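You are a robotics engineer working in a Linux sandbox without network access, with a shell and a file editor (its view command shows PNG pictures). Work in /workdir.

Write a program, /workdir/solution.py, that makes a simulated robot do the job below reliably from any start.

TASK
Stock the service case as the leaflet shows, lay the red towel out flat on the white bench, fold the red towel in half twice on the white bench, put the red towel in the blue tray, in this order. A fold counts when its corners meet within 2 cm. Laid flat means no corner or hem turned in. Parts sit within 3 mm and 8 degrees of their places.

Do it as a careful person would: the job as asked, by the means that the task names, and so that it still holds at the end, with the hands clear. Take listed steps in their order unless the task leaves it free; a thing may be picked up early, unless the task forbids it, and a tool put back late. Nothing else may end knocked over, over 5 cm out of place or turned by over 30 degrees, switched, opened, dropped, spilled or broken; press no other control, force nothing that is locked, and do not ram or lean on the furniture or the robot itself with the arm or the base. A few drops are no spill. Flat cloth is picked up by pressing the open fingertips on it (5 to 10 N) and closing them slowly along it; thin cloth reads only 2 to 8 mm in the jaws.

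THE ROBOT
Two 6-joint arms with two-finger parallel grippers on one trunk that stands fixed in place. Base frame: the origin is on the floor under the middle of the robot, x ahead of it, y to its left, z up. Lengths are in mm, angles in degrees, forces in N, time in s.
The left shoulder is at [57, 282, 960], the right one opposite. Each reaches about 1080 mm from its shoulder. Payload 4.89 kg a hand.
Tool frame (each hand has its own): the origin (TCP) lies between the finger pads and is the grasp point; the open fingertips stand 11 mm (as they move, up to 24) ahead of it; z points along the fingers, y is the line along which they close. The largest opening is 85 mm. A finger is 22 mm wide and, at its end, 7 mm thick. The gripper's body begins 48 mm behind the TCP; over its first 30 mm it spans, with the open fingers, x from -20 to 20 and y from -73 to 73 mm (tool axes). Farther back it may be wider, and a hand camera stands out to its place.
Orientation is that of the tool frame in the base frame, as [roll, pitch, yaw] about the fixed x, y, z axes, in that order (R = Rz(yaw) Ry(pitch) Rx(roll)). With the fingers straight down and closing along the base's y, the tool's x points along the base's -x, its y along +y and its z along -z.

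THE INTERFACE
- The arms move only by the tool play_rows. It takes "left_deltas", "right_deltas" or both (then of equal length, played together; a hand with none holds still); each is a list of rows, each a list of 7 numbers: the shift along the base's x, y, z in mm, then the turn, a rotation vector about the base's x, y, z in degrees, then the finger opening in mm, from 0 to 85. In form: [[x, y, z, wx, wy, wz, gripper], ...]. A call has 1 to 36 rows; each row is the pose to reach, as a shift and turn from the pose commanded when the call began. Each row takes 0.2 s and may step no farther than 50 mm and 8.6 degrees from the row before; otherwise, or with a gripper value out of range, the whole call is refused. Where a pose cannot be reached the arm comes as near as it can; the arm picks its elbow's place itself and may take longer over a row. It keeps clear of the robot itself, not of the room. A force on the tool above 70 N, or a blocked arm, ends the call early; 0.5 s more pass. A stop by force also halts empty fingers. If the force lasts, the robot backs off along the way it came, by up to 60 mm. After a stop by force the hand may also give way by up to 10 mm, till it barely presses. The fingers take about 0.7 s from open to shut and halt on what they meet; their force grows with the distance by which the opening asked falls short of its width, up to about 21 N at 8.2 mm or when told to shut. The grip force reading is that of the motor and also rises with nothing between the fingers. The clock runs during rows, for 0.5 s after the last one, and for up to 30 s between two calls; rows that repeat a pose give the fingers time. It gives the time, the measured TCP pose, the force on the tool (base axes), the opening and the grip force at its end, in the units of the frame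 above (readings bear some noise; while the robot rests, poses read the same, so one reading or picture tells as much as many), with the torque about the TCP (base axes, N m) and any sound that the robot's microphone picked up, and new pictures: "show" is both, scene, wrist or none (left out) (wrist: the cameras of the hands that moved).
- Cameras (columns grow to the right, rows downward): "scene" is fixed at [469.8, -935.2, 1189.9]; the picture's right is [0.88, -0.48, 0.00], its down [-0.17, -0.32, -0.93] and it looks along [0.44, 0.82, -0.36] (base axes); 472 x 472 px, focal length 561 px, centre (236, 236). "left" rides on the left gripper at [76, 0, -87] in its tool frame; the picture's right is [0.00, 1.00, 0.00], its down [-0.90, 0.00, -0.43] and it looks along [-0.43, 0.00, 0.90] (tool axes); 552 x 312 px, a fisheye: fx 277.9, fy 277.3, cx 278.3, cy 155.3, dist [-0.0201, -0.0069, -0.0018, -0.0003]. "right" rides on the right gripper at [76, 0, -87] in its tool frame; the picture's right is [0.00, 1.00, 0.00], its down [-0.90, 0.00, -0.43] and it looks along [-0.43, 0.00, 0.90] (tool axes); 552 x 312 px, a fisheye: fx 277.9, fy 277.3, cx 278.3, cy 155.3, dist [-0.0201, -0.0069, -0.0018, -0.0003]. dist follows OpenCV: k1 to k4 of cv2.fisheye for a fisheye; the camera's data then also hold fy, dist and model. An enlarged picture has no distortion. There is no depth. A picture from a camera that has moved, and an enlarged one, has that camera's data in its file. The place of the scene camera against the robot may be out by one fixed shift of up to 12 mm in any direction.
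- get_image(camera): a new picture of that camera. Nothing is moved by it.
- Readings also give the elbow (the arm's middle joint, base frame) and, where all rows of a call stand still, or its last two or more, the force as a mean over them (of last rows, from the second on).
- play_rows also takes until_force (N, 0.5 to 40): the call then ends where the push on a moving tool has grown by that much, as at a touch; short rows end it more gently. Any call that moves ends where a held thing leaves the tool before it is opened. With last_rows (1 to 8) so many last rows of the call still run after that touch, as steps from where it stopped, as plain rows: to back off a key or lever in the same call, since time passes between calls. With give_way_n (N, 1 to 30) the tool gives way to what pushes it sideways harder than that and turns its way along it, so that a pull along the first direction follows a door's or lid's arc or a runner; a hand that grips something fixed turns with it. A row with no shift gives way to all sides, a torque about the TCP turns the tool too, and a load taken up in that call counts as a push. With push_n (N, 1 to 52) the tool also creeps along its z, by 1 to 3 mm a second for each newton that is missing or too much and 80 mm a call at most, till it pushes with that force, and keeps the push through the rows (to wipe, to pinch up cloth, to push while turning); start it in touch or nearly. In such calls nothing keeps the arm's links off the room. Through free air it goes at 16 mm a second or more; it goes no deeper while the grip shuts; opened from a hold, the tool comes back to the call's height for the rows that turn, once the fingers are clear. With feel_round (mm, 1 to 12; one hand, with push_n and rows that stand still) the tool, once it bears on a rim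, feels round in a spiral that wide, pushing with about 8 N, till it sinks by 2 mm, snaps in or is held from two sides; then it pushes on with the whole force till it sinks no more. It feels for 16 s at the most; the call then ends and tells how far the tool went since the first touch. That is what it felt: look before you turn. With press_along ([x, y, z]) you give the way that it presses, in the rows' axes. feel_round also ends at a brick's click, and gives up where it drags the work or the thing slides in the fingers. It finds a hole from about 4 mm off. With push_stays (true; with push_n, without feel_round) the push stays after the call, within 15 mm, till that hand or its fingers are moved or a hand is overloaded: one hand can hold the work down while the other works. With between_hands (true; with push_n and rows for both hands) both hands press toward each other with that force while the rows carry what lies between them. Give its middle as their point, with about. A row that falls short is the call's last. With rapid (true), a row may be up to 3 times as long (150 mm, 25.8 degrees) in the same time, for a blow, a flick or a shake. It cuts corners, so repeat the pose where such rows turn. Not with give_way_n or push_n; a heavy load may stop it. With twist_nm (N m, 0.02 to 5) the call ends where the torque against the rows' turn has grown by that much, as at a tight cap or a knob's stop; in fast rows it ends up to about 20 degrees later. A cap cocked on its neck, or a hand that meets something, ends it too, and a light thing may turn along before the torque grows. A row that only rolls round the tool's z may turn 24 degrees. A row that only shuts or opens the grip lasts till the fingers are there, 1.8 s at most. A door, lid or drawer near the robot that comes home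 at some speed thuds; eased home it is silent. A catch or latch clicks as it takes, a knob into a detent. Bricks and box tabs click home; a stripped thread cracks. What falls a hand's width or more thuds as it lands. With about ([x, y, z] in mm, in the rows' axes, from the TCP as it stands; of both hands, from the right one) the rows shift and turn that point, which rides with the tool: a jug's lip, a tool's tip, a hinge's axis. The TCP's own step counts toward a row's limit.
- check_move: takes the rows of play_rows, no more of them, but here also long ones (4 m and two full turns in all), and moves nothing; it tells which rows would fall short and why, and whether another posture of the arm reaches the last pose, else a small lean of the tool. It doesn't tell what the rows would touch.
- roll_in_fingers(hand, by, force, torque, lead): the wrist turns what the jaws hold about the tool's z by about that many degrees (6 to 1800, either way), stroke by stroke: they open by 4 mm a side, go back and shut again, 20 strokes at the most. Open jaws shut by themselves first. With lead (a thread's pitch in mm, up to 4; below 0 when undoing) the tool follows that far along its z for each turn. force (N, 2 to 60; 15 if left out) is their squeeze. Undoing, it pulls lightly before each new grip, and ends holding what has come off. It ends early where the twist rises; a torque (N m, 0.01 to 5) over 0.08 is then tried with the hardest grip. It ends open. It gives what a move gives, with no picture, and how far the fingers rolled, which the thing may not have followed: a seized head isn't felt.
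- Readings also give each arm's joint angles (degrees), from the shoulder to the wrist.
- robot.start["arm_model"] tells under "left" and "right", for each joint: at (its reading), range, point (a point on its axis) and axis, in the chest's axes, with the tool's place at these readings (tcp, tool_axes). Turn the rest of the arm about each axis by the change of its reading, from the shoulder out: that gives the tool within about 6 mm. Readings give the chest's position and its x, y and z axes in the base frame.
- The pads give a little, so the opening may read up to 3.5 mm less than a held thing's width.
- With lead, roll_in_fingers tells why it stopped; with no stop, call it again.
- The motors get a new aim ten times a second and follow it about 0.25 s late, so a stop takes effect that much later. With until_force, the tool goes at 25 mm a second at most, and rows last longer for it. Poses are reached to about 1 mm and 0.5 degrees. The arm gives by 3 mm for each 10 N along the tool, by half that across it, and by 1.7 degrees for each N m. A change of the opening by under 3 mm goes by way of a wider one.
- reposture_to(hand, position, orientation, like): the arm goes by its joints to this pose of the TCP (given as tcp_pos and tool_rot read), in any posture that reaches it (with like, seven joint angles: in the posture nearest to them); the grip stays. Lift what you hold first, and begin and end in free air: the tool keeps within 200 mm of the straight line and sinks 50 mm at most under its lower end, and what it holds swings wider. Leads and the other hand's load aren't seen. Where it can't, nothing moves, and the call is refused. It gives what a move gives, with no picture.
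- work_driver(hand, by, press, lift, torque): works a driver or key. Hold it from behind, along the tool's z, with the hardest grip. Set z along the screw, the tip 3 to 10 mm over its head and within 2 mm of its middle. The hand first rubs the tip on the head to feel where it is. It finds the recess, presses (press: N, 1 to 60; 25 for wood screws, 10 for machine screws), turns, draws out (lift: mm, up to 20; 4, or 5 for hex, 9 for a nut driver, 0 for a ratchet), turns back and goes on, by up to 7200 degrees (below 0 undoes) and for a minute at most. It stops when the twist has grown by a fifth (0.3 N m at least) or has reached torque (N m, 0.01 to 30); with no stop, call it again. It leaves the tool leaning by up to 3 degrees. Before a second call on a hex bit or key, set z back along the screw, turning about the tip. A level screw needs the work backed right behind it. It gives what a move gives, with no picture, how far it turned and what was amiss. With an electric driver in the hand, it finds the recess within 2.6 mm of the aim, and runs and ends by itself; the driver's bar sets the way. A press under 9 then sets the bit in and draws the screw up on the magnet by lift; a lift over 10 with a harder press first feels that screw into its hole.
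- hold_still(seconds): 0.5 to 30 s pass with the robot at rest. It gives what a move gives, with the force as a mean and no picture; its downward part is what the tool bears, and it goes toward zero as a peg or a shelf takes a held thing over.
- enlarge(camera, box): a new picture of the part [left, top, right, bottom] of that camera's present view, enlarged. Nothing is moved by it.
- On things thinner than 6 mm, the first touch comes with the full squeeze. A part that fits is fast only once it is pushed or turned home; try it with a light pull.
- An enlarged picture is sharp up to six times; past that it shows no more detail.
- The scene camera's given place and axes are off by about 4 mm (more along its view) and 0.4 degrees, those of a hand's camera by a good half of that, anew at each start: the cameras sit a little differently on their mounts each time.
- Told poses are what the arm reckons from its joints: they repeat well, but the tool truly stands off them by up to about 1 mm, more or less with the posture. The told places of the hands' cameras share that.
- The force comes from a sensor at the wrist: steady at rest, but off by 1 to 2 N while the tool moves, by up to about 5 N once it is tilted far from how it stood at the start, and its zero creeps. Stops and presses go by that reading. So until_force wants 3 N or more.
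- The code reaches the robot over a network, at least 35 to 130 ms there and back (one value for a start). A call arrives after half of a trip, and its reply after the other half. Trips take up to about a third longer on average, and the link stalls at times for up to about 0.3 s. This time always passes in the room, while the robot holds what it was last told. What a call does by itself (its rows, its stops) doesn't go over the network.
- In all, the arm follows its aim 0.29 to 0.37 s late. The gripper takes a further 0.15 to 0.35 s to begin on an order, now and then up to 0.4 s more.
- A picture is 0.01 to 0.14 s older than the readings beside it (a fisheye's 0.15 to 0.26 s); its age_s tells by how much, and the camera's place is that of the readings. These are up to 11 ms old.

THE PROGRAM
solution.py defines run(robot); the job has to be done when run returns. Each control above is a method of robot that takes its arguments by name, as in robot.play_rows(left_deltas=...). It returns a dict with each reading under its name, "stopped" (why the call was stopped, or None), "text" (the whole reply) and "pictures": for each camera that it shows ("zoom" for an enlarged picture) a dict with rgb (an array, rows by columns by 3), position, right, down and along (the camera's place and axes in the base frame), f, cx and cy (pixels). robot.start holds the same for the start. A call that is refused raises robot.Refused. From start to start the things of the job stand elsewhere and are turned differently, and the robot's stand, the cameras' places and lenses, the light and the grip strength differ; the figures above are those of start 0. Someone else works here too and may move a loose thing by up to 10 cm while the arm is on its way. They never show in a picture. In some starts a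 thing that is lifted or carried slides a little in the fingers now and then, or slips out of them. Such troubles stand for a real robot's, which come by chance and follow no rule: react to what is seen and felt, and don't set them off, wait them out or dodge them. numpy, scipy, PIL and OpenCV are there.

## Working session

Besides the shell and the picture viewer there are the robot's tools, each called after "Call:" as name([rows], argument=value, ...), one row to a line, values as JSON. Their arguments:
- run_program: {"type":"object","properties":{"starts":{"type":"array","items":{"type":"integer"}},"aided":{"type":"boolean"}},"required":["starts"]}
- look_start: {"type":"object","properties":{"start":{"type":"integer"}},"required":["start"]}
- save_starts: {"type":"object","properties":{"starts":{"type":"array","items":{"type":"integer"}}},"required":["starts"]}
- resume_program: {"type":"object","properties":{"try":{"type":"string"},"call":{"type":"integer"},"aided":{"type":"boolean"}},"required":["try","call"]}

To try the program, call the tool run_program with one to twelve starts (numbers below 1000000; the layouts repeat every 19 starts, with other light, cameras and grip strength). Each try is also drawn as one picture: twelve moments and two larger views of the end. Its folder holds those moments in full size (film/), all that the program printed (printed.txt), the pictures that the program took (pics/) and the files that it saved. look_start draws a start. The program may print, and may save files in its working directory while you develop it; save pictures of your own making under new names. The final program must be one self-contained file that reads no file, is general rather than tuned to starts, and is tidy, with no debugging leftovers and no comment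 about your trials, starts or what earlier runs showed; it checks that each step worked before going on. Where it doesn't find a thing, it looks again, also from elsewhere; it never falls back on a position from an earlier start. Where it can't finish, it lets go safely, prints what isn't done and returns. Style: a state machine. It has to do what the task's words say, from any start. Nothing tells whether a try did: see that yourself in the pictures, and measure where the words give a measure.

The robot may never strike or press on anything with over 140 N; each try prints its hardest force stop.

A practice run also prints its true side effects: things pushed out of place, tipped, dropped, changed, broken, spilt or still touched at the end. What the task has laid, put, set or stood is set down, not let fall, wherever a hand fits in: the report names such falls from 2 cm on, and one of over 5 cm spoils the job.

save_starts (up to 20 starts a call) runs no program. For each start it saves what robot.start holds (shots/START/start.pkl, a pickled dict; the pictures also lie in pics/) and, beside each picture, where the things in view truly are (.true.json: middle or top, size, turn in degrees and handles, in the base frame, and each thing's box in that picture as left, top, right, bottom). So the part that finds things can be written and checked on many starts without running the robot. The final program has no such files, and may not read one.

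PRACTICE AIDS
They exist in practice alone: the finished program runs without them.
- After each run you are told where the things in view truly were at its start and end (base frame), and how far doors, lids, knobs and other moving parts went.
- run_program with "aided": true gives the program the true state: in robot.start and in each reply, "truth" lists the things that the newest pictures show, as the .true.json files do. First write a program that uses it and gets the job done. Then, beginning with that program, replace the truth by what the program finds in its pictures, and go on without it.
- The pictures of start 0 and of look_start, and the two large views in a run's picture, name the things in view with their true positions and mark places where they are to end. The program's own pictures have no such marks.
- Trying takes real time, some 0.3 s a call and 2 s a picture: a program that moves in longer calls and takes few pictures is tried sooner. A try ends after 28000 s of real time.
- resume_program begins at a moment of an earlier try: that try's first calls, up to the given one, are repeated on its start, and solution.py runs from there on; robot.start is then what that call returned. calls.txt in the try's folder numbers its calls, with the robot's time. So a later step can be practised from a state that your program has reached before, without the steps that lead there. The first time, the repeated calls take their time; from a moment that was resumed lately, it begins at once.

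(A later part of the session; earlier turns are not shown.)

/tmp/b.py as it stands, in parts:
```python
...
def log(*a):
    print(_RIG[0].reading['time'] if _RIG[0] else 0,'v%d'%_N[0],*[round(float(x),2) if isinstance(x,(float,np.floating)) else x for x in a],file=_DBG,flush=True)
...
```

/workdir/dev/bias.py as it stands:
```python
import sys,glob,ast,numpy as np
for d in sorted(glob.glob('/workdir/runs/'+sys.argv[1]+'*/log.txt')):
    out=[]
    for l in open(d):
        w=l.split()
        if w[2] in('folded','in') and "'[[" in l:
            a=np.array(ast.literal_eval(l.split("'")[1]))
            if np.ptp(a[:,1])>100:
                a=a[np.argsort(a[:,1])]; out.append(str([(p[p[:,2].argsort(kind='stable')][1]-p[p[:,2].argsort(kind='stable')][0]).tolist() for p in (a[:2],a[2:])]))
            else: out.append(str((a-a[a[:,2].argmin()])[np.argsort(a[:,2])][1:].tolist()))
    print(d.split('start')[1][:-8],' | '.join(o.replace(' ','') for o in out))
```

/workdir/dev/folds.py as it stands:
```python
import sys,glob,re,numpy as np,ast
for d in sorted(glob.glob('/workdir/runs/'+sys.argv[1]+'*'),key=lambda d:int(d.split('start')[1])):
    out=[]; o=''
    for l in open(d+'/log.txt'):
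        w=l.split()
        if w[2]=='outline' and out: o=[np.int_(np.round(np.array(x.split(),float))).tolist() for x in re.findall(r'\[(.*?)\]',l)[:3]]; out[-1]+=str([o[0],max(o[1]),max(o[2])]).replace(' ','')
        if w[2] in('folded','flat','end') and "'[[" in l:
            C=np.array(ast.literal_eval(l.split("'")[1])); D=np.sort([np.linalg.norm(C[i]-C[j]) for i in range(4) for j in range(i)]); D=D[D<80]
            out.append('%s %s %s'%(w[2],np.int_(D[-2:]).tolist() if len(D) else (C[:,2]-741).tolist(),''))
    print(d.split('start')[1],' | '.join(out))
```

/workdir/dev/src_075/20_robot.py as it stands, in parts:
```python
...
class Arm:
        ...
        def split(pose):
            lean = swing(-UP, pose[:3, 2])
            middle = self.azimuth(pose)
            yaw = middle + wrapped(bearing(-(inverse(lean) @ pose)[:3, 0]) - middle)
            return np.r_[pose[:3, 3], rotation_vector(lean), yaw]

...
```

Call:
run_program(starts=[76,77,80,84,85,86,87,88,89,91], aided=true)

```text
start 76: the program ran to its end; ended at 817 s after 465 calls; force stops 0; side effects: none; picture: runs/075_start76/film.png
truly, at the start (base frame, mm): service case middle [961.0, -314.0, 756.0], turned -79.0 degrees; belt carton middle [800.0, -22.0, 775.0], turned -78.0 degrees; rod oil bottle middle [721.0, -459.0, 778.0], turned 40.0 degrees; swab tube middle [913.0, -152.0, 781.0], turned -69.0 degrees; spare feed motor middle [811.0, -377.0, 769.0], turned -75.0 degrees; grease pot middle [824.0, -121.0, 758.0], turned 66.0 degrees; fuse carton middle [728.0, -394.0, 760.0], turned 48.0 degrees; flanged idler middle [607.0, -190.0, 749.0], turned 99.0 degrees; idler spring middle [670.0, -255.0, 761.0], turned 166.0 degrees; small tape roll middle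 [728.0, -159.0, 749.0], turned 157.0 degrees; red towel middle [759.0, 352.0, 760.0], its own corners [[718.0, 371.0, 741.0], [713.0, 229.0, 746.0], [801.0, 264.0, 773.0], [848.0, 452.0, 741.0]], 29% lying open; white bench top [945.0, 50.0, 740.0], turned -90.0 degrees; blue tray top [1090.0, 406.0, 744.0], turned -107.0 degrees; spring stand middle [655.0, -375.0, 749.0], turned 0.0 degrees
truly, at the end (base frame, mm): service case middle [961.0, -314.0, 756.0], turned -79.0 degrees; belt carton middle [995.0, -242.0, 780.0], turned -80.0 degrees; rod oil bottle middle [1007.0, -305.0, 783.0], turned 51.0 degrees; swab tube middle [1020.0, -368.0, 786.0], turned -82.0 degrees; spare feed motor middle [949.0, -251.0, 774.0], turned -80.0 degrees; grease pot middle [961.0, -314.0, 763.0], turned 101.0 degrees; fuse carton middle [972.0, -377.0, 765.0], turned 101.0 degrees; flanged idler middle [903.0, -259.0, 766.0], turned 94.0 degrees; idler spring middle [914.0, -322.0, 766.0], turned 159.0 degrees; small tape roll middle [927.0, -386.0, 766.0], turned 141.0 degrees; red towel middle [1080.0, 410.0, 747.0], its own corners [[1036.0, 512.0, 749.0], [1038.0, 515.0, 745.0], [1042.0, 512.0, 753.0], [1039.0, 513.0, 749.0]], 27% lying open; white bench top [945.0, 50.0, 740.0], turned -90.0 degrees; blue tray top [1088.0, 406.0, 744.0], turned -107.0 degrees; spring stand middle [655.0, -375.0, 749.0], turned 0.0 degrees
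The job is done.

start 77: the program ran to its end; ended at 863 s after 514 calls; force stops 0; side effects: none; picture: runs/075_start77/film.png
truly, at the start (base frame, mm): service case middle [914.0, -401.0, 756.0], turned 98.0 degrees; belt carton middle [660.0, -487.0, 775.0], turned -102.0 degrees; rod oil bottle middle [696.0, -93.0, 778.0], turned 159.0 degrees; swab tube middle [813.0, -169.0, 781.0], turned -68.0 degrees; spare feed motor middle [883.0, -123.0, 769.0], turned -146.0 degrees; grease pot middle [774.0, -358.0, 758.0], turned -99.0 degrees; fuse carton middle [648.0, -161.0, 760.0], turned 15.0 degrees; flanged idler middle [754.0, -468.0, 749.0], turned -153.0 degrees; idler spring middle [725.0, -166.0, 761.0], turned 46.0 degrees; small tape roll middle [713.0, -272.0, 749.0], turned 177.0 degrees; red towel middle [751.0, 323.0, 760.0], its own corners [[713.0, 338.0, 741.0], [693.0, 201.0, 742.0], [776.0, 234.0, 776.0], [816.0, 439.0, 741.0]], 34% lying open; white bench top [945.0, 50.0, 740.0], turned -90.0 degrees; blue tray top [1107.0, 302.0, 744.0], turned -85.0 degrees; spring stand middle [655.0, -375.0, 749.0], turned 0.0 degrees
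truly, at the end (base frame, mm): service case middle [914.0, -401.0, 756.0], turned 98.0 degrees; belt carton middle [877.0, -472.0, 780.0], turned -82.0 degrees; rod oil bottle middle [867.0, -408.0, 783.0], turned 117.0 degrees; swab tube middle [858.0, -345.0, 786.0], turned -86.0 degrees; spare feed motor middle [923.0, -465.0, 774.0], turned -157.0 degrees; grease pot middle [914.0, -402.0, 763.0], turned -82.0 degrees; fuse carton middle [905.0, -338.0, 765.0], turned 99.0 degrees; flanged idler middle [970.0, -458.0, 766.0], turned -162.0 degrees; idler spring middle [960.0, -395.0, 766.0], turned 34.0 degrees; small tape roll middle [951.0, -330.0, 766.0], turned -145.0 degrees; red towel middle [1101.0, 303.0, 749.0], its own corners [[1026.0, 379.0, 747.0], [1018.0, 379.0, 745.0], [1031.0, 386.0, 755.0], [1027.0, 381.0, 749.0]], 26% lying open; white bench top [945.0, 50.0, 740.0], turned -90.0 degrees; blue tray top [1110.0, 301.0, 744.0], turned -85.0 degrees; spring stand middle [655.0, -375.0, 749.0], turned 0.0 degrees
The job is done.

start 80: the program ran to its end; ended at 806 s after 484 calls; force stops 0; side effects: none; picture: runs/075_start80/film.png
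truly, at the start (base frame, mm): service case middle [973.0, -327.0, 756.0], turned -90.0 degrees; belt carton middle [668.0, -299.0, 775.0], turned -82.0 degrees; rod oil bottle middle [727.0, -502.0, 778.0], turned -81.0 degrees; swab tube middle [809.0, -198.0, 781.0], turned -79.0 degrees; spare feed motor middle [844.0, -319.0, 769.0], turned 168.0 degrees; grease pot middle [812.0, -20.0, 758.0], turned 72.0 degrees; fuse carton middle [708.0, -120.0, 760.0], turned -168.0 degrees; flanged idler middle [741.0, -347.0, 749.0], turned -152.0 degrees; idler spring middle [728.0, 28.0, 761.0], turned 138.0 degrees; small tape roll middle [708.0, -203.0, 749.0], turned 125.0 degrees; red towel middle [744.0, 381.0, 759.0], its own corners [[711.0, 394.0, 741.0], [708.0, 256.0, 748.0], [761.0, 292.0, 772.0], [832.0, 489.0, 741.0]], 27% lying open; white bench top [945.0, 50.0, 740.0], turned -90.0 degrees; blue tray top [990.0, 341.0, 744.0], turned -97.0 degrees; spring stand middle [655.0, -375.0, 749.0], turned 0.0 degrees; blue tray middle [990.0, 341.0, 755.0], turned -97.0 degrees
truly, at the end (base frame, mm): service case middle [973.0, -327.0, 756.0], turned -90.0 degrees; belt carton middle [1020.0, -262.0, 780.0], turned -91.0 degrees; rod oil bottle middle [1020.0, -327.0, 783.0], turned -78.0 degrees; swab tube middle [1020.0, -391.0, 786.0], turned -88.0 degrees; spare feed motor middle [974.0, -263.0, 774.0], turned 173.0 degrees; grease pot middle [973.0, -326.0, 763.0], turned 90.0 degrees; fuse carton middle [972.0, -391.0, 765.0], turned 89.0 degrees; flanged idler middle [927.0, -263.0, 766.0], turned -147.0 degrees; idler spring middle [925.0, -326.0, 766.0], turned 107.0 degrees; small tape roll middle [926.0, -390.0, 766.0], turned 97.0 degrees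; red towel middle [981.0, 346.0, 748.0], its own corners [[924.0, 437.0, 753.0], [920.0, 437.0, 749.0], [922.0, 438.0, 747.0], [920.0, 440.0, 745.0]], 26% lying open; white bench top [945.0, 50.0, 740.0], turned -90.0 degrees; blue tray top [990.0, 343.0, 744.0], turned -97.0 degrees; spring stand middle [655.0, -375.0, 749.0], turned 0.0 degrees
The job is done.

start 84: the program ran to its end; ended at 1375 s after 776 calls; force stops 0; side effects: none; picture: runs/075_start84/film.png
truly, at the start (base frame, mm): service case middle [956.0, -264.0, 756.0], turned 83.0 degrees; belt carton middle [857.0, -3.0, 775.0], turned -86.0 degrees; rod oil bottle middle [663.0, -467.0, 778.0], turned -65.0 degrees; swab tube middle [788.0, -216.0, 781.0], turned -106.0 degrees; spare feed motor middle [798.0, -31.0, 769.0], turned -167.0 degrees; grease pot middle [724.0, -243.0, 758.0], turned 128.0 degrees; fuse carton middle [978.0, -431.0, 760.0], turned 169.0 degrees; flanged idler middle [709.0, -399.0, 749.0], turned 109.0 degrees; idler spring middle [616.0, -469.0, 761.0], turned -134.0 degrees; small tape roll middle [664.0, -83.0, 749.0], turned -78.0 degrees; red towel middle [717.0, 402.0, 759.0], its own corners [[696.0, 431.0, 741.0], [645.0, 311.0, 741.0], [715.0, 321.0, 767.0], [818.0, 500.0, 741.0]], 28% lying open; white bench top [945.0, 50.0, 740.0], turned -90.0 degrees; blue tray top [994.0, 432.0, 744.0], turned -95.0 degrees; spring stand middle [655.0, -375.0, 749.0], turned 0.0 degrees
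truly, at the end (base frame, mm): service case middle [956.0, -264.0, 756.0], turned 83.0 degrees; belt carton middle [902.0, -321.0, 780.0], turned -97.0 degrees; rod oil bottle middle [909.0, -258.0, 783.0], turned 4.0 degrees; swab tube middle [917.0, -195.0, 786.0], turned -101.0 degrees; spare feed motor middle [949.0, -327.0, 774.0], turned 174.0 degrees; grease pot middle [956.0, -264.0, 763.0], turned 82.0 degrees; fuse carton middle [964.0, -200.0, 765.0], turned -96.0 degrees; flanged idler middle [995.0, -333.0, 766.0], turned 105.0 degrees; idler spring middle [1003.0, -270.0, 766.0], turned -114.0 degrees; small tape roll middle [1011.0, -206.0, 766.0], turned -95.0 degrees; red towel middle [986.0, 434.0, 748.0], its own corners [[919.0, 521.0, 751.0], [922.0, 525.0, 745.0], [927.0, 525.0, 754.0], [926.0, 526.0, 750.0]], 26% lying open; white bench top [945.0, 50.0, 740.0], turned -90.0 degrees; blue tray top [994.0, 431.0, 744.0], turned -95.0 degrees; spring stand middle [655.0, -375.0, 749.0], turned 0.0 degrees
check_towel: the first fold went wrong: its corners do not meet
take_far_corner: the pinch caught too little cloth
The job is done.

start 85: the program ran to its end; ended at 885 s after 531 calls; force stops 0; side effects: none; picture: runs/075_start85/film.png
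truly, at the start (base frame, mm): service case middle [943.0, -306.0, 756.0], turned -176.0 degrees; belt carton middle [771.0, -352.0, 775.0], turned 62.0 degrees; rod oil bottle middle [727.0, -432.0, 778.0], turned 155.0 degrees; swab tube middle [797.0, -77.0, 781.0], turned -86.0 degrees; spare feed motor middle [841.0, -148.0, 769.0], turned 9.0 degrees; grease pot middle [895.0, -75.0, 758.0], turned -32.0 degrees; fuse carton middle [898.0, -449.0, 760.0], turned 147.0 degrees; flanged idler middle [713.0, -326.0, 749.0], turned -35.0 degrees; idler spring middle [763.0, -257.0, 761.0], turned 126.0 degrees; small tape roll middle [725.0, -167.0, 749.0], turned 172.0 degrees; red towel middle [756.0, 342.0, 759.0], its own corners [[718.0, 364.0, 741.0], [703.0, 218.0, 751.0], [777.0, 236.0, 753.0], [855.0, 437.0, 741.0]], 31% lying open; white bench top [945.0, 50.0, 740.0], turned -90.0 degrees; blue tray top [1051.0, 266.0, 744.0], turned -107.0 degrees; spring stand middle [655.0, -375.0, 749.0], turned 0.0 degrees; blue tray middle [1051.0, 266.0, 755.0], turned -107.0 degrees
truly, at the end (base frame, mm): service case middle [943.0, -306.0, 756.0], turned -176.0 degrees; belt carton middle [1010.0, -348.0, 780.0], turned 3.0 degrees; rod oil bottle middle [947.0, -353.0, 783.0], turned 150.0 degrees; swab tube middle [883.0, -357.0, 786.0], turned -118.0 degrees; spare feed motor middle [1007.0, -302.0, 774.0], turned -44.0 degrees; grease pot middle [943.0, -306.0, 763.0], turned -177.0 degrees; fuse carton middle [879.0, -310.0, 765.0], turned 4.0 degrees; flanged idler middle [1004.0, -255.0, 766.0], turned -80.0 degrees; idler spring middle [940.0, -259.0, 766.0], turned 78.0 degrees; small tape roll middle [876.0, -263.0, 766.0], turned 50.0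 degrees; red towel middle [1044.0, 269.0, 748.0], its own corners [[998.0, 368.0, 746.0], [1000.0, 372.0, 745.0], [1005.0, 371.0, 751.0], [1006.0, 374.0, 746.0]], 27% lying open; white bench top [945.0, 50.0, 740.0], turned -90.0 degrees; blue tray top [1050.0, 267.0, 744.0], turned -106.0 degrees; spring stand middle [655.0, -375.0, 749.0], turned 0.0 degrees
The job is done.

start 86: the program ran to its end; ended at 1008 s after 557 calls; force stops 0; side effects: none; picture: runs/075_start86/film.png
truly, at the start (base frame, mm): service case middle [878.0, -457.0, 756.0], turned -15.0 degrees; belt carton middle [663.0, -156.0, 775.0], turned -17.0 degrees; rod oil bottle middle [748.0, -247.0, 778.0], turned 64.0 degrees; swab tube middle [804.0, -201.0, 781.0], turned -86.0 degrees; spare feed motor middle [643.0, -261.0, 769.0], turned -118.0 degrees; grease pot middle [762.0, -144.0, 758.0], turned -87.0 degrees; fuse carton middle [934.0, -203.0, 760.0], turned 6.0 degrees; flanged idler middle [892.0, -121.0, 749.0], turned 37.0 degrees; idler spring middle [687.0, -416.0, 761.0], turned 125.0 degrees; small tape roll middle [672.0, -343.0, 749.0], turned -76.0 degrees; red towel middle [755.0, 332.0, 760.0], its own corners [[727.0, 345.0, 741.0], [709.0, 214.0, 741.0], [752.0, 252.0, 777.0], [826.0, 439.0, 741.0]], 30% lying open; white bench top [945.0, -50.0, 740.0], turned -90.0 degrees; blue tray top [1102.0, 252.0, 744.0], turned -58.0 degrees; spring stand middle [655.0, -475.0, 749.0], turned 0.0 degrees
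truly, at the end (base frame, mm): service case middle [878.0, -457.0, 756.0], turned -15.0 degrees; belt carton middle [827.0, -396.0, 780.0], turned -14.0 degrees; rod oil bottle middle [890.0, -411.0, 783.0], turned 49.0 degrees; swab tube middle [952.0, -427.0, 786.0], turned -103.0 degrees; spare feed motor middle [816.0, -441.0, 774.0], turned -64.0 degrees; grease pot middle [878.0, -456.0, 763.0], turned 166.0 degrees; fuse carton middle [939.0, -473.0, 765.0], turned -15.0 degrees; flanged idler middle [803.0, -487.0, 766.0], turned -52.0 degrees; idler spring middle [866.0, -502.0, 766.0], turned 74.0 degrees; small tape roll middle [927.0, -519.0, 766.0], turned -145.0 degrees; red towel middle [1094.0, 245.0, 748.0], its own corners [[1084.0, 134.0, 747.0], [1083.0, 135.0, 746.0], [1077.0, 136.0, 745.0], [1083.0, 136.0, 749.0]], 27% lying open; white bench top [945.0, -50.0, 740.0], turned -90.0 degrees; blue tray top [1101.0, 252.0, 744.0], turned -58.0 degrees; spring stand middle [655.0, -475.0, 749.0], turned 0.0 degrees
The job is done.

start 87: the program ran to its end; ended at 909 s after 520 calls; force stops 0; side effects: none; picture: runs/075_start87/film.png
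truly, at the start (base frame, mm): service case middle [928.0, -350.0, 756.0], turned -67.0 degrees; belt carton middle [689.0, -427.0, 775.0], turned -10.0 degrees; rod oil bottle middle [862.0, -645.0, 778.0], turned -120.0 degrees; swab tube middle [783.0, -355.0, 781.0], turned -78.0 degrees; spare feed motor middle [690.0, -362.0, 769.0], turned 6.0 degrees; grease pot middle [675.0, -258.0, 758.0], turned -176.0 degrees; fuse carton middle [963.0, -558.0, 760.0], turned 84.0 degrees; flanged idler middle [829.0, -556.0, 749.0], turned -10.0 degrees; idler spring middle [727.0, -179.0, 761.0], turned -46.0 degrees; small tape roll middle [753.0, -543.0, 749.0], turned 121.0 degrees; red towel middle [722.0, 265.0, 760.0], its own corners [[701.0, 274.0, 741.0], [651.0, 168.0, 742.0], [713.0, 186.0, 763.0], [831.0, 377.0, 741.0]], 28% lying open; white bench top [945.0, -100.0, 740.0], turned -90.0 degrees; blue tray top [973.0, 114.0, 744.0], turned -101.0 degrees; spring stand middle [655.0, -525.0, 749.0], turned 0.0 degrees
truly, at the end (base frame, mm): service case middle [928.0, -350.0, 756.0], turned -67.0 degrees; belt carton middle [946.0, -272.0, 780.0], turned -67.0 degrees; rod oil bottle middle [971.0, -332.0, 783.0], turned -100.0 degrees; swab tube middle [996.0, -390.0, 786.0], turned -86.0 degrees; spare feed motor middle [903.0, -290.0, 774.0], turned 18.0 degrees; grease pot middle [928.0, -350.0, 763.0], turned -67.0 degrees; fuse carton middle [952.0, -409.0, 765.0], turned 113.0 degrees; flanged idler middle [860.0, -309.0, 766.0], turned 11.0 degrees; idler spring middle [884.0, -368.0, 766.0], turned -59.0 degrees; small tape roll middle [909.0, -427.0, 766.0], turned 153.0 degrees; red towel middle [966.0, 116.0, 747.0], its own corners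 [[918.0, 213.0, 752.0], [915.0, 214.0, 748.0], [916.0, 213.0, 747.0], [916.0, 215.0, 745.0]], 26% lying open; white bench top [945.0, -100.0, 740.0], turned -90.0 degrees; blue tray top [972.0, 112.0, 744.0], turned -101.0 degrees; spring stand middle [655.0, -525.0, 749.0], turned 0.0 degrees
The job is done.

start 88: the program ran to its end; ended at 1182 s after 689 calls; force stops 0; side effects: none; picture: runs/075_start88/film.png
truly, at the start (base frame, mm): service case middle [957.0, -478.0, 756.0], turned -85.0 degrees; belt carton middle [924.0, -320.0, 775.0], turned -69.0 degrees; rod oil bottle middle [809.0, -532.0, 778.0], turned -21.0 degrees; swab tube middle [815.0, -240.0, 781.0], turned -80.0 degrees; spare feed motor middle [919.0, -624.0, 769.0], turned 142.0 degrees; grease pot middle [800.0, -446.0, 758.0], turned 163.0 degrees; fuse carton middle [796.0, -189.0, 760.0], turned 20.0 degrees; flanged idler middle [653.0, -220.0, 749.0], turned 30.0 degrees; idler spring middle [645.0, -370.0, 761.0], turned 107.0 degrees; small tape roll middle [709.0, -404.0, 749.0], turned -169.0 degrees; red towel middle [746.0, 271.0, 759.0], its own corners [[718.0, 309.0, 742.0], [683.0, 166.0, 741.0], [751.0, 178.0, 763.0], [823.0, 382.0, 741.0]], 28% lying open; white bench top [945.0, -100.0, 740.0], turned -90.0 degrees; blue tray top [1062.0, 197.0, 744.0], turned -109.0 degrees; spring stand middle [655.0, -525.0, 749.0], turned 0.0 degrees
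truly, at the end (base frame, mm): service case middle [957.0, -478.0, 756.0], turned -85.0 degrees; belt carton middle [999.0, -410.0, 780.0], turned -85.0 degrees; rod oil bottle middle [1003.0, -474.0, 783.0], turned -22.0 degrees; swab tube middle [1009.0, -537.0, 786.0], turned -90.0 degrees; spare feed motor middle [951.0, -414.0, 774.0], turned 156.0 degrees; grease pot middle [956.0, -477.0, 763.0], turned 94.0 degrees; fuse carton middle [961.0, -541.0, 765.0], turned 94.0 degrees; flanged idler middle [905.0, -417.0, 766.0], turned 29.0 degrees; idler spring middle [910.0, -482.0, 766.0], turned 109.0 degrees; small tape roll middle [915.0, -545.0, 766.0], turned -171.0 degrees; red towel middle [1052.0, 202.0, 748.0], its own corners [[1014.0, 305.0, 751.0], [1018.0, 302.0, 753.0], [1014.0, 307.0, 745.0], [1008.0, 304.0, 750.0]], 27% lying open; white bench top [945.0, -100.0, 740.0], turned -90.0 degrees; blue tray top [1058.0, 199.0, 744.0], turned -109.0 degrees; spring stand middle [655.0, -525.0, 749.0], turned 0.0 degrees
The job is done.

start 89: the program ran to its end; ended at 810 s after 490 calls; force stops 0; side effects: none; picture: runs/075_start89/film.png
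truly, at the start (base frame, mm): service case middle [938.0, -231.0, 756.0], turned 175.0 degrees; belt carton middle [738.0, -261.0, 775.0], turned 21.0 degrees; rod oil bottle middle [747.0, -359.0, 778.0], turned 102.0 degrees; swab tube middle [785.0, -204.0, 781.0], turned -109.0 degrees; spare feed motor middle [772.0, -409.0, 769.0], turned 79.0 degrees; grease pot middle [704.0, -170.0, 758.0], turned 46.0 degrees; fuse carton middle [659.0, -233.0, 760.0], turned -47.0 degrees; flanged idler middle [774.0, -150.0, 749.0], turned -97.0 degrees; idler spring middle [877.0, -410.0, 761.0], turned 27.0 degrees; small tape roll middle [885.0, -16.0, 749.0], turned 82.0 degrees; red towel middle [761.0, 425.0, 759.0], its own corners [[731.0, 444.0, 741.0], [691.0, 308.0, 744.0], [769.0, 327.0, 755.0], [871.0, 511.0, 741.0]], 28% lying open; white bench top [945.0, 50.0, 740.0], turned -90.0 degrees; blue tray top [1051.0, 384.0, 744.0], turned -76.0 degrees; spring stand middle [655.0, -375.0, 749.0], turned 0.0 degrees
truly, at the end (base frame, mm): service case middle [940.0, -232.0, 756.0], turned 175.0 degrees; belt carton middle [998.0, -285.0, 780.0], turned -5.0 degrees; rod oil bottle middle [935.0, -279.0, 783.0], turned 108.0 degrees; swab tube middle [872.0, -273.0, 786.0], turned -117.0 degrees; spare feed motor middle [1004.0, -239.0, 774.0], turned 40.0 degrees; grease pot middle [940.0, -232.0, 763.0], turned -5.0 degrees; fuse carton middle [876.0, -226.0, 765.0], turned -5.0 degrees; flanged idler middle [1008.0, -191.0, 766.0], turned -147.0 degrees; idler spring middle [944.0, -185.0, 766.0], turned 70.0 degrees; small tape roll middle [880.0, -179.0, 766.0], turned 164.0 degrees; red towel middle [1039.0, 382.0, 748.0], its own corners [[957.0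, 449.0, 754.0], [954.0, 447.0, 754.0], [945.0, 443.0, 748.0], [942.0, 443.0, 745.0]], 27% lying open; white bench top [945.0, 50.0, 740.0], turned -90.0 degrees; blue tray top [1050.0, 384.0, 744.0], turned -76.0 degrees; spring stand middle [655.0, -375.0, 749.0], turned 0.0 degrees
The job is done.

start 91: the program ran to its end; ended at 1046 s after 583 calls; force stops 0; side effects: none; picture: runs/075_start91/film.png
truly, at the start (base frame, mm): service case middle [936.0, -394.0, 756.0], turned -74.0 degrees; belt carton middle [713.0, -537.0, 775.0], turned -42.0 degrees; rod oil bottle middle [884.0, -598.0, 778.0], turned -21.0 degrees; swab tube middle [675.0, -182.0, 781.0], turned -125.0 degrees; spare feed motor middle [706.0, -409.0, 769.0], turned 94.0 degrees; grease pot middle [865.0, -114.0, 758.0], turned 122.0 degrees; fuse carton middle [774.0, -367.0, 760.0], turned 157.0 degrees; flanged idler middle [643.0, -251.0, 749.0], turned 111.0 degrees; idler spring middle [786.0, -463.0, 761.0], turned 88.0 degrees; small tape roll middle [782.0, -235.0, 749.0], turned 49.0 degrees; red towel middle [740.0, 305.0, 761.0], its own corners [[712.0, 347.0, 742.0], [677.0, 198.0, 742.0], [728.0, 224.0, 777.0], [815.0, 407.0, 741.0]], 29% lying open; white bench top [945.0, -50.0, 740.0], turned -90.0 degrees; blue tray top [1011.0, 193.0, 744.0], turned -83.0 degrees; spring stand middle [655.0, -475.0, 749.0], turned 0.0 degrees; blue tray middle [1011.0, 193.0, 755.0], turned -83.0 degrees
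truly, at the end (base frame, mm): service case middle [936.0, -394.0, 756.0], turned -74.0 degrees; belt carton middle [964.0, -320.0, 780.0], turned -74.0 degrees; rod oil bottle middle [981.0, -381.0, 783.0], turned -8.0 degrees; swab tube middle [1000.0, -443.0, 786.0], turned -138.0 degrees; spare feed motor middle [919.0, -332.0, 774.0], turned 113.0 degrees; grease pot middle [936.0, -394.0, 763.0], turned 106.0 degrees; fuse carton middle [954.0, -456.0, 765.0], turned 106.0 degrees; flanged idler middle [874.0, -346.0, 766.0], turned 97.0 degrees; idler spring middle [891.0, -407.0, 766.0], turned 89.0 degrees; small tape roll middle [909.0, -469.0, 766.0], turned 42.0 degrees; red towel middle [999.0, 186.0, 750.0], its own corners [[946.0, 92.0, 748.0], [951.0, 90.0, 750.0], [947.0, 92.0, 745.0], [949.0, 91.0, 753.0]], 26% lying open; white bench top [945.0, -50.0, 740.0], turned -90.0 degrees; blue tray top [1010.0, 193.0, 744.0], turned -85.0 degrees; spring stand middle [655.0, -475.0, 749.0], turned 0.0 degrees
return_tray: the tray did not follow the hand
The job is done.
```

```bash
cd /workdir; python3 dev/folds.py 075; python3 dev/bias.py 075; grep -h "layers" runs/075*/log.txt | awk '{print $4,$5}' | tr '\n' ' '
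```

```text
76 flat [3, 2, 2, 2] [[352,287,354,292],4,3] | folded [5, 5] [[172,294,178,294],2,1] | folded [7, 8] [[146,172,147,176],4,0] | end [7, 9] 
77 flat [0, 2, 0, 2] [[348,284,351,291],6,2] | folded [9, 11] [[175,295,169,290],7,0] | folded [11, 15] [[146,172,148,173],8,1] | end [11, 17] 
80 flat [3, 0, 0, 0] [[349,284,356,293],4,5] | folded [4, 6] [[170,295,175,294],2,1] | folded [7, 7] [[146,173,147,175],5,1] | end [6, 9] 
84 flat [0, 1, 0, 0] [[289,348,289,350],4,1] | folded [26, 28] [[152,355,142,343],7,2] | flat [4, 3, 0, 2] [[351,288,352,288],2,2] | folded [3, 9] [[172,294,172,289],1,1] | folded [6, 6] [[148,170,146,175],4,0] | end [9, 10] 
85 flat [0, 2, 0, 11] [[350,287,350,292],5,1] | folded [6, 7] [[170,294,171,290],6,0] | folded [8, 8] [[146,169,146,176],5,0] | end [9, 10] 
86 flat [2, 4, 3, 0] [[348,272,353,291],17,3] | flat [2, 3, 2, 0] [[287,350,292,348],5,2] | folded [2, 4] [[139,354,142,352],6,1] | folded [4, 5] [[178,138,176,142],4,0] | end [7, 7] 
87 flat [3, 1, 1, 2] [[353,288,350,293],6,2] | folded [4, 5] [[171,293,177,292],1,2] | folded [7, 8] [[147,171,150,174],4,0] | end [5, 7] 
88 flat [3, 0, 0, 3] [[354,290,351,289],2,2] | folded [2, 3] [[174,295,173,289],3,1] | folded [7, 9] [[144,172,147,174],4,0] | end [10, 10] 
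89 flat [2, 0, 0, 1] [[354,286,349,292],4,1] | folded [2, 5] [[171,294,171,292],3,1] | folded [9, 10] [[142,175,144,175],3,1] | end [15, 18] 
91 flat [0, 2, 0, 2] [[287,348,291,352],5,1] | folded [5, 9] [[145,354,143,346],4,3] | folded [7, 9] [[177,140,174,145],4,0] | end [6, 8] 
76 [[0,-3,5],[-4,0,4]] | [[-1,-3,3],[-3,-2,6],[-3,-2,8]] | [[-1,-4,4],[2,-3,4],[5,-2,8]]
77 [[-7,0,6],[2,11,4]] | [[6,0,2],[6,2,4],[10,8,9]] | [[8,0,2],[9,1,4],[14,6,10]]
80 [[-1,-2,6],[-2,4,2]] | [[2,-1,2],[-4,-2,3],[-3,-2,7]] | [[2,-2,2],[0,-3,4],[4,-3,8]]
84 [[23,-4,12],[17,4,23]] | [[1,-2,2],[-2,0,9]] | [[-3,-5,3],[0,1,4],[-1,0,6]] | [[3,1,5],[-3,-5,6],[5,1,9]]
85 [[1,-2,7],[0,4,5]] | [[-1,-4,1],[1,4,1],[-3,0,7]] | [[-1,-4,1],[4,3,1],[4,0,6]]
86 [[1,-2,1],[-1,-2,4]] | [[-4,-3,1],[-4,-1,2],[-3,0,3]] | [[4,-4,1],[4,-5,2],[5,-3,4]]
87 [[0,0,5],[-2,3,3]] | [[1,-1,2],[-5,-1,3],[-4,-1,7]] | [[1,-2,2],[0,-1,3],[3,-1,7]]
88 [[3,1,1],[0,0,2]] | [[-4,-6,3],[-2,-2,5],[-1,-5,8]] | [[-4,-6,5],[1,-2,6],[6,-4,8]]
89 [[0,0,2],[0,5,2]] | [[4,1,2],[2,1,9],[5,2,9]] | [[3,0,3],[13,1,9],[16,3,9]]
91 [[7,-6,2],[-2,-2,5]] | [[-4,-5,3],[0,0,4],[-4,-4,8]] | [[-1,0,8],[4,-3,9],[2,-1,11]]
[1.6, 2.0] [2.8, 2.4] [4.0, 4.0] [1.9, 2.5] [3.1, 3.1] [6.5, 4.7] [2.0, 2.0] [2.8, 2.8] [4.8, 4.5] [2.0, 2.0] [2.0, 2.0] [2.8, 2.8] [4.8, 4.8] [2.3, 2.0] [3.1, 3.1] [5.1, 5.1] [2.1, 2.1] [2.8, 2.8] [6.4, 4.4] [1.9, 1.9] [2.7, 2.7] [4.3, 4.3] [2.0, 2.0] [2.9, 2.9] [4.8, 4.8] [2.0, 1.6] [2.3, 2.9] [4.8, 4.0] [1.9, 1.6] [2.9, 3.2] [4.8, 4.8] 
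```

```bash
cd /workdir && awk '/STATE fold_once/{n++} n==1' runs/075_start84/log.txt | head -16 | cut -c1-200; grep -B3 "STATE fold_once" runs/075_start84/log.txt | head -4| cut -c1-200; echo; awk '/STATE ready_towel/{n++} n==1' runs/075_start91/log.txt | cut -c1-200; grep -n "tray" runs/075_start91/log.txt | head -5;  echo; awk '/STATE fold_again/{n++} n==1' runs/075_start89/log.txt | cut -c1-200; echo;  awk '/STATE fold_once/{n++} n==1' runs/075_start77/log.txt | grep "'\[\[\|fold \[" | cut -c1-200
```

```text
626.6 v136 STATE fold_once call 402
652.8 v138 layers [2.0, 2.0]
661.5 v138 hangs ('[[554,-121,750],[578,229,755],[557,230,1048],[558,-125,1046]]', 0.09) [2.0, 1.6]
664.6 v138 on edge ('[[592,-124,692],[604,227,692],[648,230,981],[648,-125,982]]', 0.22) [2.0, 1.6]
668.9 v138 drawn ('[[641,-121,741],[641,227,741],[858,230,872],[858,-124,871]]', 0.75) [2.0, 1.6]
671.8 v138 back ('[[641,-121,741],[641,227,741],[731,230,827],[731,-125,828]]', 0.55) [2.0, 1.6]
671.8 v140 fold [674.8 227. ] [ 678.8 -121.8]
674.4 v142 fold [650.8 227. ] [ 656.8 -121.8]
676.0 v144 fold [621.8 227. ] [ 629.8 -121.8]
681.2 v144 STATE check_towel call 433
686.3 v146 folded ('[[587,-121,731],[586,227,724],[603,231,747],[610,-125,743]]', 0.54) [7.6, 7.6]
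686.3 v146 outline 53.53 [152.1 355.4 141.6 342.6] [6.5 0.3 1.8 7. ] [0.  0.  0.  2.5] 0.41 [ 2.2 -1.1] [ 588.4 -117.6  740.3 -123.1  733.4  232.2  592.   224.9]
686.3 v146 TROUBLE the first fold went wrong: its corners do not meet
686.3 v146 trouble ('[[587,-121,731],[586,227,724],[603,231,747],[610,-125,743]]', 0.54) [7.6, 7.6]
686.3 v146 STATE make_room call 438
693.6 v147 tray 0.63 (array([995.3, 431.5]), -95)
621.6 v134 STATE check_towel call 398
626.6 v136 flat ('[[912,-123,741],[912,229,742],[617,230,741],[617,-125,741]]', 1.0) [7.6, 7.6]
626.6 v136 outline 103.62 [289.2 348.1 289.3 350.1] [3.1 3.8 3.7 1.2] [0.  0.  0.7 0. ] 1.61 [-7.7 -0.9] [ 619.1 -122.2  908.2 -120.5  908.7  227.6  619.4  227.9]
626.6 v136 STATE fold_once call 402

892.1 v156 STATE ready_towel call 521
923.3 v158 ready ('[[581,-48,744],[587,-51,744],[582,-47,734],[585,-51,748]]', 0.26) [7.7, 7.0]
923.3 v158 STATE fetch_tray call 532
930.8 v159 tray 0.62 (array([1097.2,  192.6]), 89)
930.8 v159 tray grasp 20 50 left 1 -1
949.8 v160 tray 0.64 (array([849.6,  30.7]), 90)
949.8 v160 STATE fill_tray call 543
965.3 v162 layers [4.8, 4.8]
972.1 v162 over ('[[912,-54,944],[912,-58,938],[911,-54,942],[914,-57,941]]', 0.07) [4.8, 4.5]
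978.2 v162 down ('[[784,-55,774],[788,-59,769],[784,-55,771],[787,-58,773]]', 0.24) [4.8, 4.5]
982.0 v162 in tray ('[[780,-64,754],[785,-67,755],[781,-64,746],[783,-65,757]]', 0.26) [17.6, 18.2]
993.3 v163 tray 0.53 (array([853.8,  30.6]), -89)
993.3 v163 in tray [-86. -84.] [97.9 70.1] 26190.0
993.3 v163 STATE return_tray call 559
995.4 v164 tray 0.46 (array([870.4,  22. ]), -179)
995.4 v164 tray grasp 0 50 left 1 -1
1017.8 v165 tray 0.55 (array([1017.4,  213.8]), 3)
1017.8 v165 TROUBLE the tray did not follow the hand
1017.8 v165 trouble ('[[917,275,753],[915,271,754],[917,274,745],[916,273,756]]', 0.26) [84.8, 18.2]
1017.8 v165 STATE return_tray call 570
1020.1 v166 tray 0.66 (array([1015.5,  212. ]), 5)
1020.1 v166 tray grasp 16 50 left -1 -1
1039.7 v167 tray 0.64 (array([1008.1,  191.7]), -84)
1039.7 v167 end ('[[946,92,748],[951,90,750],[947,92,745],[949,91,753]]', 0.26) [84.8, 18.2]
1039.7 v167 STATE withdraw call 581
5:31.1 v36 tray 0.7 (array([1008.3,  192.8]), 97)
171:379.1 v119 tray 0.58 (array([1011.2,  192.3]), 95)
172:379.1 v119 tray grasp 20 50 left 1 -1
173:395.4 v120 tray 0.65 (array([1092.7,  190.7]), 89)
285:923.3 v158 STATE fetch_tray call 532

622.0 v142 STATE fold_again call 404
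657.5 v144 layers [2.3, 2.9]
666.3 v144 hangs ('[[559,143,1052],[558,142,1054],[555,145,759],[560,142,755]]', 0.05) [2.3, 2.3]
669.5 v144 on edge ('[[648,143,988],[647,142,989],[590,145,702],[595,144,696]]', 0.12) [2.3, 2.3]
673.8 v144 drawn ('[[861,144,876],[860,143,878],[654,151,743],[649,150,741]]', 0.38) [2.3, 2.3]
676.7 v144 back ('[[731,143,831],[730,142,831],[654,151,743],[649,150,741]]', 0.29) [2.3, 2.3]
676.7 v146 fold [688.3 148.5] [679.3 -20.4]
679.2 v148 fold [676.3 148.5] [667.3 -20.4]
680.7 v150 fold [668.3 148.5] [661.3 -20.4]
685.5 v150 STATE check_towel call 436
690.6 v152 folded ('[[646,151,750],[643,150,750],[645,150,743],[641,149,741]]', 0.25) [7.2, 7.2]
690.6 v152 outline 26.05 [142.4 174.7 143.5 174.7] [1.8 2.5 3.2 3.4] [0.8 0.  0.  0. ] 0.34 [-3.9  3.5] [644.5 -25.7 786.9 -27.  788.8 147.7 645.3 149. ]
690.6 v152 STATE ready_towel call 440
710.0 v154 ready ('[[586,151,749],[583,150,748],[586,150,743],[583,149,735]]', 0.27) [8.8, 7.2]
710.0 v154 STATE fetch_tray call 450
717.6 v155 tray 0.63 (array([1101.4,  384.1]), 90)
717.6 v155 tray grasp 20 50 left 1 -1
738.0 v156 tray 0.62 (array([849.7,  57.9]), -89)
738.0 v156 STATE fill_tray call 461
752.9 v158 layers [4.8, 4.0]
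759.6 v158 over ('[[913,146,940],[912,146,943],[912,145,939],[910,144,941]]', 0.05) [4.0, 4.0]
766.3 v158 down ('[[787,145,775],[784,145,776],[787,144,772],[784,143,774]]', 0.23) [4.0, 4.0]
770.8 v158 in tray ('[[777,145,754],[774,143,754],[764,142,748],[761,142,745]]', 0.26) [17.9, 17.9]
782.0 v159 tray 0.57 (array([851. ,  59.6]), -89)
782.0 v159 in tray [-87.7 -82.2] [93.5 66.5] 25788.0
782.0 v159 STATE return_tray call 477
784.0 v160 tray 0.63 (array([851.2,  59.9]), -89)
784.0 v160 tray grasp 4 50 left -1 1
803.8 v161 tray 0.69 (array([1048.9,  385.5]), -75)
803.8 v161 end ('[[957,449,754],[954,447,754],[945,443,748],[942,443,745]]', 0.27) [85.2, 17.9]
803.8 v161 STATE withdraw call 488

644.2 v159 hangs ('[[567,173,754],[559,178,1108],[559,-116,1108],[553,-104,762]]', 0.08) [1.9, 1.9]
647.5 v159 on edge ('[[589,174,694],[649,179,1042],[649,-116,1043],[577,-104,704]]', 0.2) [1.9, 1.9]
652.4 v159 drawn ('[[632,174,741],[889,179,902],[889,-117,901],[635,-107,751]]', 0.74) [1.9, 1.9]
655.9 v159 back ('[[632,175,741],[747,178,841],[747,-117,841],[634,-107,751]]', 0.59) [1.9, 1.9]
655.9 v161 fold [668.2 173.4] [ 664.2 -100.3]
659.4 v163 fold [655.2 173.4] [ 652.2 -100.3]
661.1 v165 fold [649.2 173.4] [ 646.2 -100.3]
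671.5 v167 folded ('[[627,174,741],[629,185,745],[626,-109,754],[633,-109,748]]', 0.51) [7.8, 7.8]
716.6 v169 hangs ('[[552,124,762],[558,123,755],[560,120,1051],[558,114,1054]]', 0.05) [2.8, 2.5]
719.9 v169 on edge ('[[593,130,705],[600,130,697],[650,121,986],[648,115,988]]', 0.12) [2.8, 2.5]
724.4 v169 drawn ('[[656,129,743],[648,129,741],[862,120,874],[860,114,876]]', 0.38) [2.8, 2.5]
727.5 v169 back ('[[656,129,743],[648,129,741],[733,120,828],[732,115,829]]', 0.3) [2.8, 2.5]
727.5 v171 fold [686.2 128.9] [674.8 -37.2]
730.4 v173 fold [673.2 128.9] [662.8 -37.2]
732.1 v175 fold [657.2 128.9] [656.8 -37.2]
742.6 v177 folded ('[[632,126,743],[626,126,741],[636,134,750],[632,128,745]]', 0.27) [7.8, 7.1]
762.8 v179 ready ('[[586,130,740],[582,131,733],[591,138,750],[586,132,744]]', 0.27) [8.4, 7.1]
813.4 v183 over ('[[912,115,939],[910,115,943],[915,123,936],[913,118,940]]', 0.05) [4.3, 4.0]
819.2 v183 down ('[[786,114,771],[782,114,773],[790,122,770],[786,117,773]]', 0.23) [4.3, 4.0]
823.1 v183 in tray ('[[775,115,747],[767,115,745],[781,121,755],[776,116,749]]', 0.26) [18.3, 18.0]
856.4 v186 end ('[[1026,379,747],[1018,379,745],[1031,386,755],[1027,381,749]]', 0.26) [84.9, 18.0]
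```

```bash
cd /workdir && cat > dev/drawn.py <<'E'
import sys,glob,re,numpy as np
for r in sys.argv[1:]:
  out=[]
  for f in sorted(glob.glob('runs/'+r+'*/log.txt')):
    F=[np.array(re.findall(r'-?\d+\.?\d*',l.split('fold')[1]),float) for l in open(f) if l.split()[2]=='fold']
    out.append(f.split('start')[1][:-8]+':'+','.join('%d'%((F[i][[0,2]]-F[i+2][[0,2]]).mean()-18) for i in range(0,len(F)-2,3)))
  print(r,*out)
E
python3 dev/drawn.py 056 068 069 071 075; grep -n "def find_tray" -B1 -A16 src/55_scene.py; grep -n "def find_shape\|^def " src/50_finding.py src/40_vision.py
```

```text
056 57:2,0 58:4,0 59:2,1 60:1,0 61:0,0 62:5,0 63: 64:2,0
068 65:4,0 66:2,0 67:1,0 68:0,1 69:1,3 70:6,0 71:21,0,3,2,0,0,1 72:1,0
069
071 73:2,9 74:1,0 75: 78:5,0 79:1,0 81:1,0 82:1,0 83:2,0 90:1,0 94:1,1
075 76:1,0 77:0,5 80:2,0 84:33,3,0 85:2,0 86:2,1 87:1,1 88:0,0 89:1,1 91:0,0
78-
79:    def find_tray(self, views):
80-        match, pose = find_container(TRAY, ("blue",), self.bench, views)
81-        log("tray", match, pose is not None and (pose[:2, 3], int(bearing(pose[:3, 0]))))
82-        if match > 0.42:
83-            self.tray = pose
84-        return match > 0.42
85-
86-    def find_towel(self, views):
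87-        plan = Plan(self.bench[:3, 3], BENCH_HALF, BENCH_HEIGHT + 8, 3.0)
88-        patches = plan.patches(plan.cover(views, "red"), 6000)
89-        if patches:
90-            self.towel = max(patches, key=len).mean(0)
91-        return bool(patches)
92-
93-    def sightings(self, part, posture, views):
94-        """Yields (likeness, pose) for each free place where the part may rest in this posture."""
95-        mark = placed(posture, part.mark[1] * UP)
src/50_finding.py:37:def on_bench(bench, points, margin=0.0):
src/50_finding.py:41:def find_bench(views):
src/50_finding.py:51:def find_container(shape, colours, bench, views, others=(), near=None):
src/50_finding.py:75:def fit_container(shape, guesses, views, reach, others=(), rise=0.01):
src/50_finding.py:82:def best_views(views, points, count=3):
src/50_finding.py:89:def calibrate(bench, edge_views, pad_views):
src/50_finding.py:108:def fit_part(part, guesses, views, reach, others=()):
src/50_finding.py:117:def headline_ink(part, pose, views):
src/50_finding.py:129:def right_way_up(part, pose, views):
src/50_finding.py:136:def resting_guesses(part, posture, spot):
src/50_finding.py:142:def spots(colour, height, bench, views):
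src/40_vision.py:8:def camera_pose(picture):
src/40_vision.py:14:def disc(radius):
src/40_vision.py:18:def white_balance(rgb):
src/40_vision.py:138:def edge_match(shape, pose, shifts, views, slack, others=()):
src/40_vision.py:157:def colour_match(shape, pose, views, others=()):
src/40_vision.py:172:def grid(reach, step):
src/40_vision.py:177:def search(shape, guesses, views, reach, step, others=()):
src/40_vision.py:187:def align(scene, spread, reaches=(3.0, 2.0, 1.2, 0.8, 0.6), others=(), start=None):
src/40_vision.py:219:def slid(pose, x):
src/40_vision.py:224:def refine(shape, pose, views, spread=(10, 10, 0.01, 20), others=(), reaches=(3.0, 2.0, 1.2, 0.8, 0.6)):
src/40_vision.py:229:def likeness(shape, pose, views, others=()):
```

```bash
cd /workdir && sed -n 51,81p src/50_finding.py; sed -n 60,78p src/55_scene.py; sed -n 224,240p src/40_vision.py; python3 dev/vs.py 075_start91 162,163,164 420 3
```

```text
def find_container(shape, colours, bench, views, others=(), near=None):
    """Finds the case or the tray by its colours, anywhere or near a pose. Returns (likeness, pose)."""
    plan = Plan(bench[:3, 3], BENCH_HALF, bench[2, 3] + 0.6 * shape.height, 3.0)
    cover = cv2.morphologyEx(plan.cover(views, *colours), cv2.MORPH_CLOSE, disc(2))
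    half = np.array(shape.pieces[0].half)
    region = None if near is None else np.uint8(length(plan.points - near[:3, 3]) < 130)
    guesses = []
    for yaw in range(0, 180, 6):
        local = np.abs(placed(turn(z=-yaw), Plan((0, 0), 181.5, 0, plan.cell).points + (1.5, 1.5, 0))[..., :2])
        inner, outer = (local < half).all(-1), (local < half + 18).all(-1)
        stencil = inner / inner.sum() - (outer & ~inner) / (outer & ~inner).sum()
        fits = cv2.filter2D(np.float32(cover), -1, stencil, borderType=cv2.BORDER_REPLICATE)
        _, fit, _, cell = cv2.minMaxLoc(fits, region)
        guesses.append((fit, yaw, plan.to_bench(cell)))
    fit, yaw, middle = max(guesses, key=lambda guess: guess[0])
    poses = [shift(*middle, bench[2, 3]) @ turn(z=yaw + flip) for flip in (0, 90, 180, 270)]
    if near is not None:
        # What is in it may hide which way round it stands.
        poses = [max(poses, key=lambda pose: pose[:3, 0] @ near[:3, 0]), shift(*middle - near[:2, 3]) @ near, near]
    elif fit < 0.2:
        return 0.0, None
    return fit_container(shape, poses, best_views(views, placed(poses[0], shape.points[::20])), 56 if others else 30, others)


def fit_container(shape, guesses, views, reach, others=(), rise=0.01):
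    """The best fit of the case or the tray near the guesses. Returns (match, pose)."""
    _, pose = search(shape, [guess @ turn(z=d) for guess in guesses for d in range(-6, 7, 2)], views, reach, 2, others)
    pose = refine(shape, pose, views, (10, 10, rise, 20), others)
    return edge_match(shape, pose, np.zeros((1, 3)), views, 1.5, others)[0], pose


        finders = {"case": self.find_case, "tray": self.find_tray, "towel": self.find_towel}
        missing = [name for name, find in finders.items() if not find(views)]
        if missing:
            return missing
        loose = [part for part in self.parts if not part.seated]
        # The white idler stands out least, so it is sought where nothing else is.
        for part in (self.stand, *loose):
            part.pose = None
        for part in sorted((self.stand, *loose), key=lambda part: part.mark[0] == "hole"):
            self.find_part(part, views)
        return [part.name for part in loose if part.pose is None]

    def find_case(self, views):
        match, pose = find_container(CASE, ("black", "brass"), self.bench, views, self.stock(), self.case)
        log("case", match, pose is not None and (pose[:2, 3], bearing(pose[:3, 0])))
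        if match > 0.42:
            self.set_case(pose)
        return match > 0.42

def refine(shape, pose, views, spread=(10, 10, 0.01, 20), others=(), reaches=(3.0, 2.0, 1.2, 0.8, 0.6)):
    """The exact pose of a thing that stands on the bench."""
    return slid(pose, align(lambda x: [(shape, slid(pose, x), v, v.pose) for v in views], spread, reaches, others))


def likeness(shape, pose, views, others=()):
    return edge_match(shape, pose, np.zeros((1, 3)), views, 0.6, others)[0] * colour_match(shape, pose, views, others)
```

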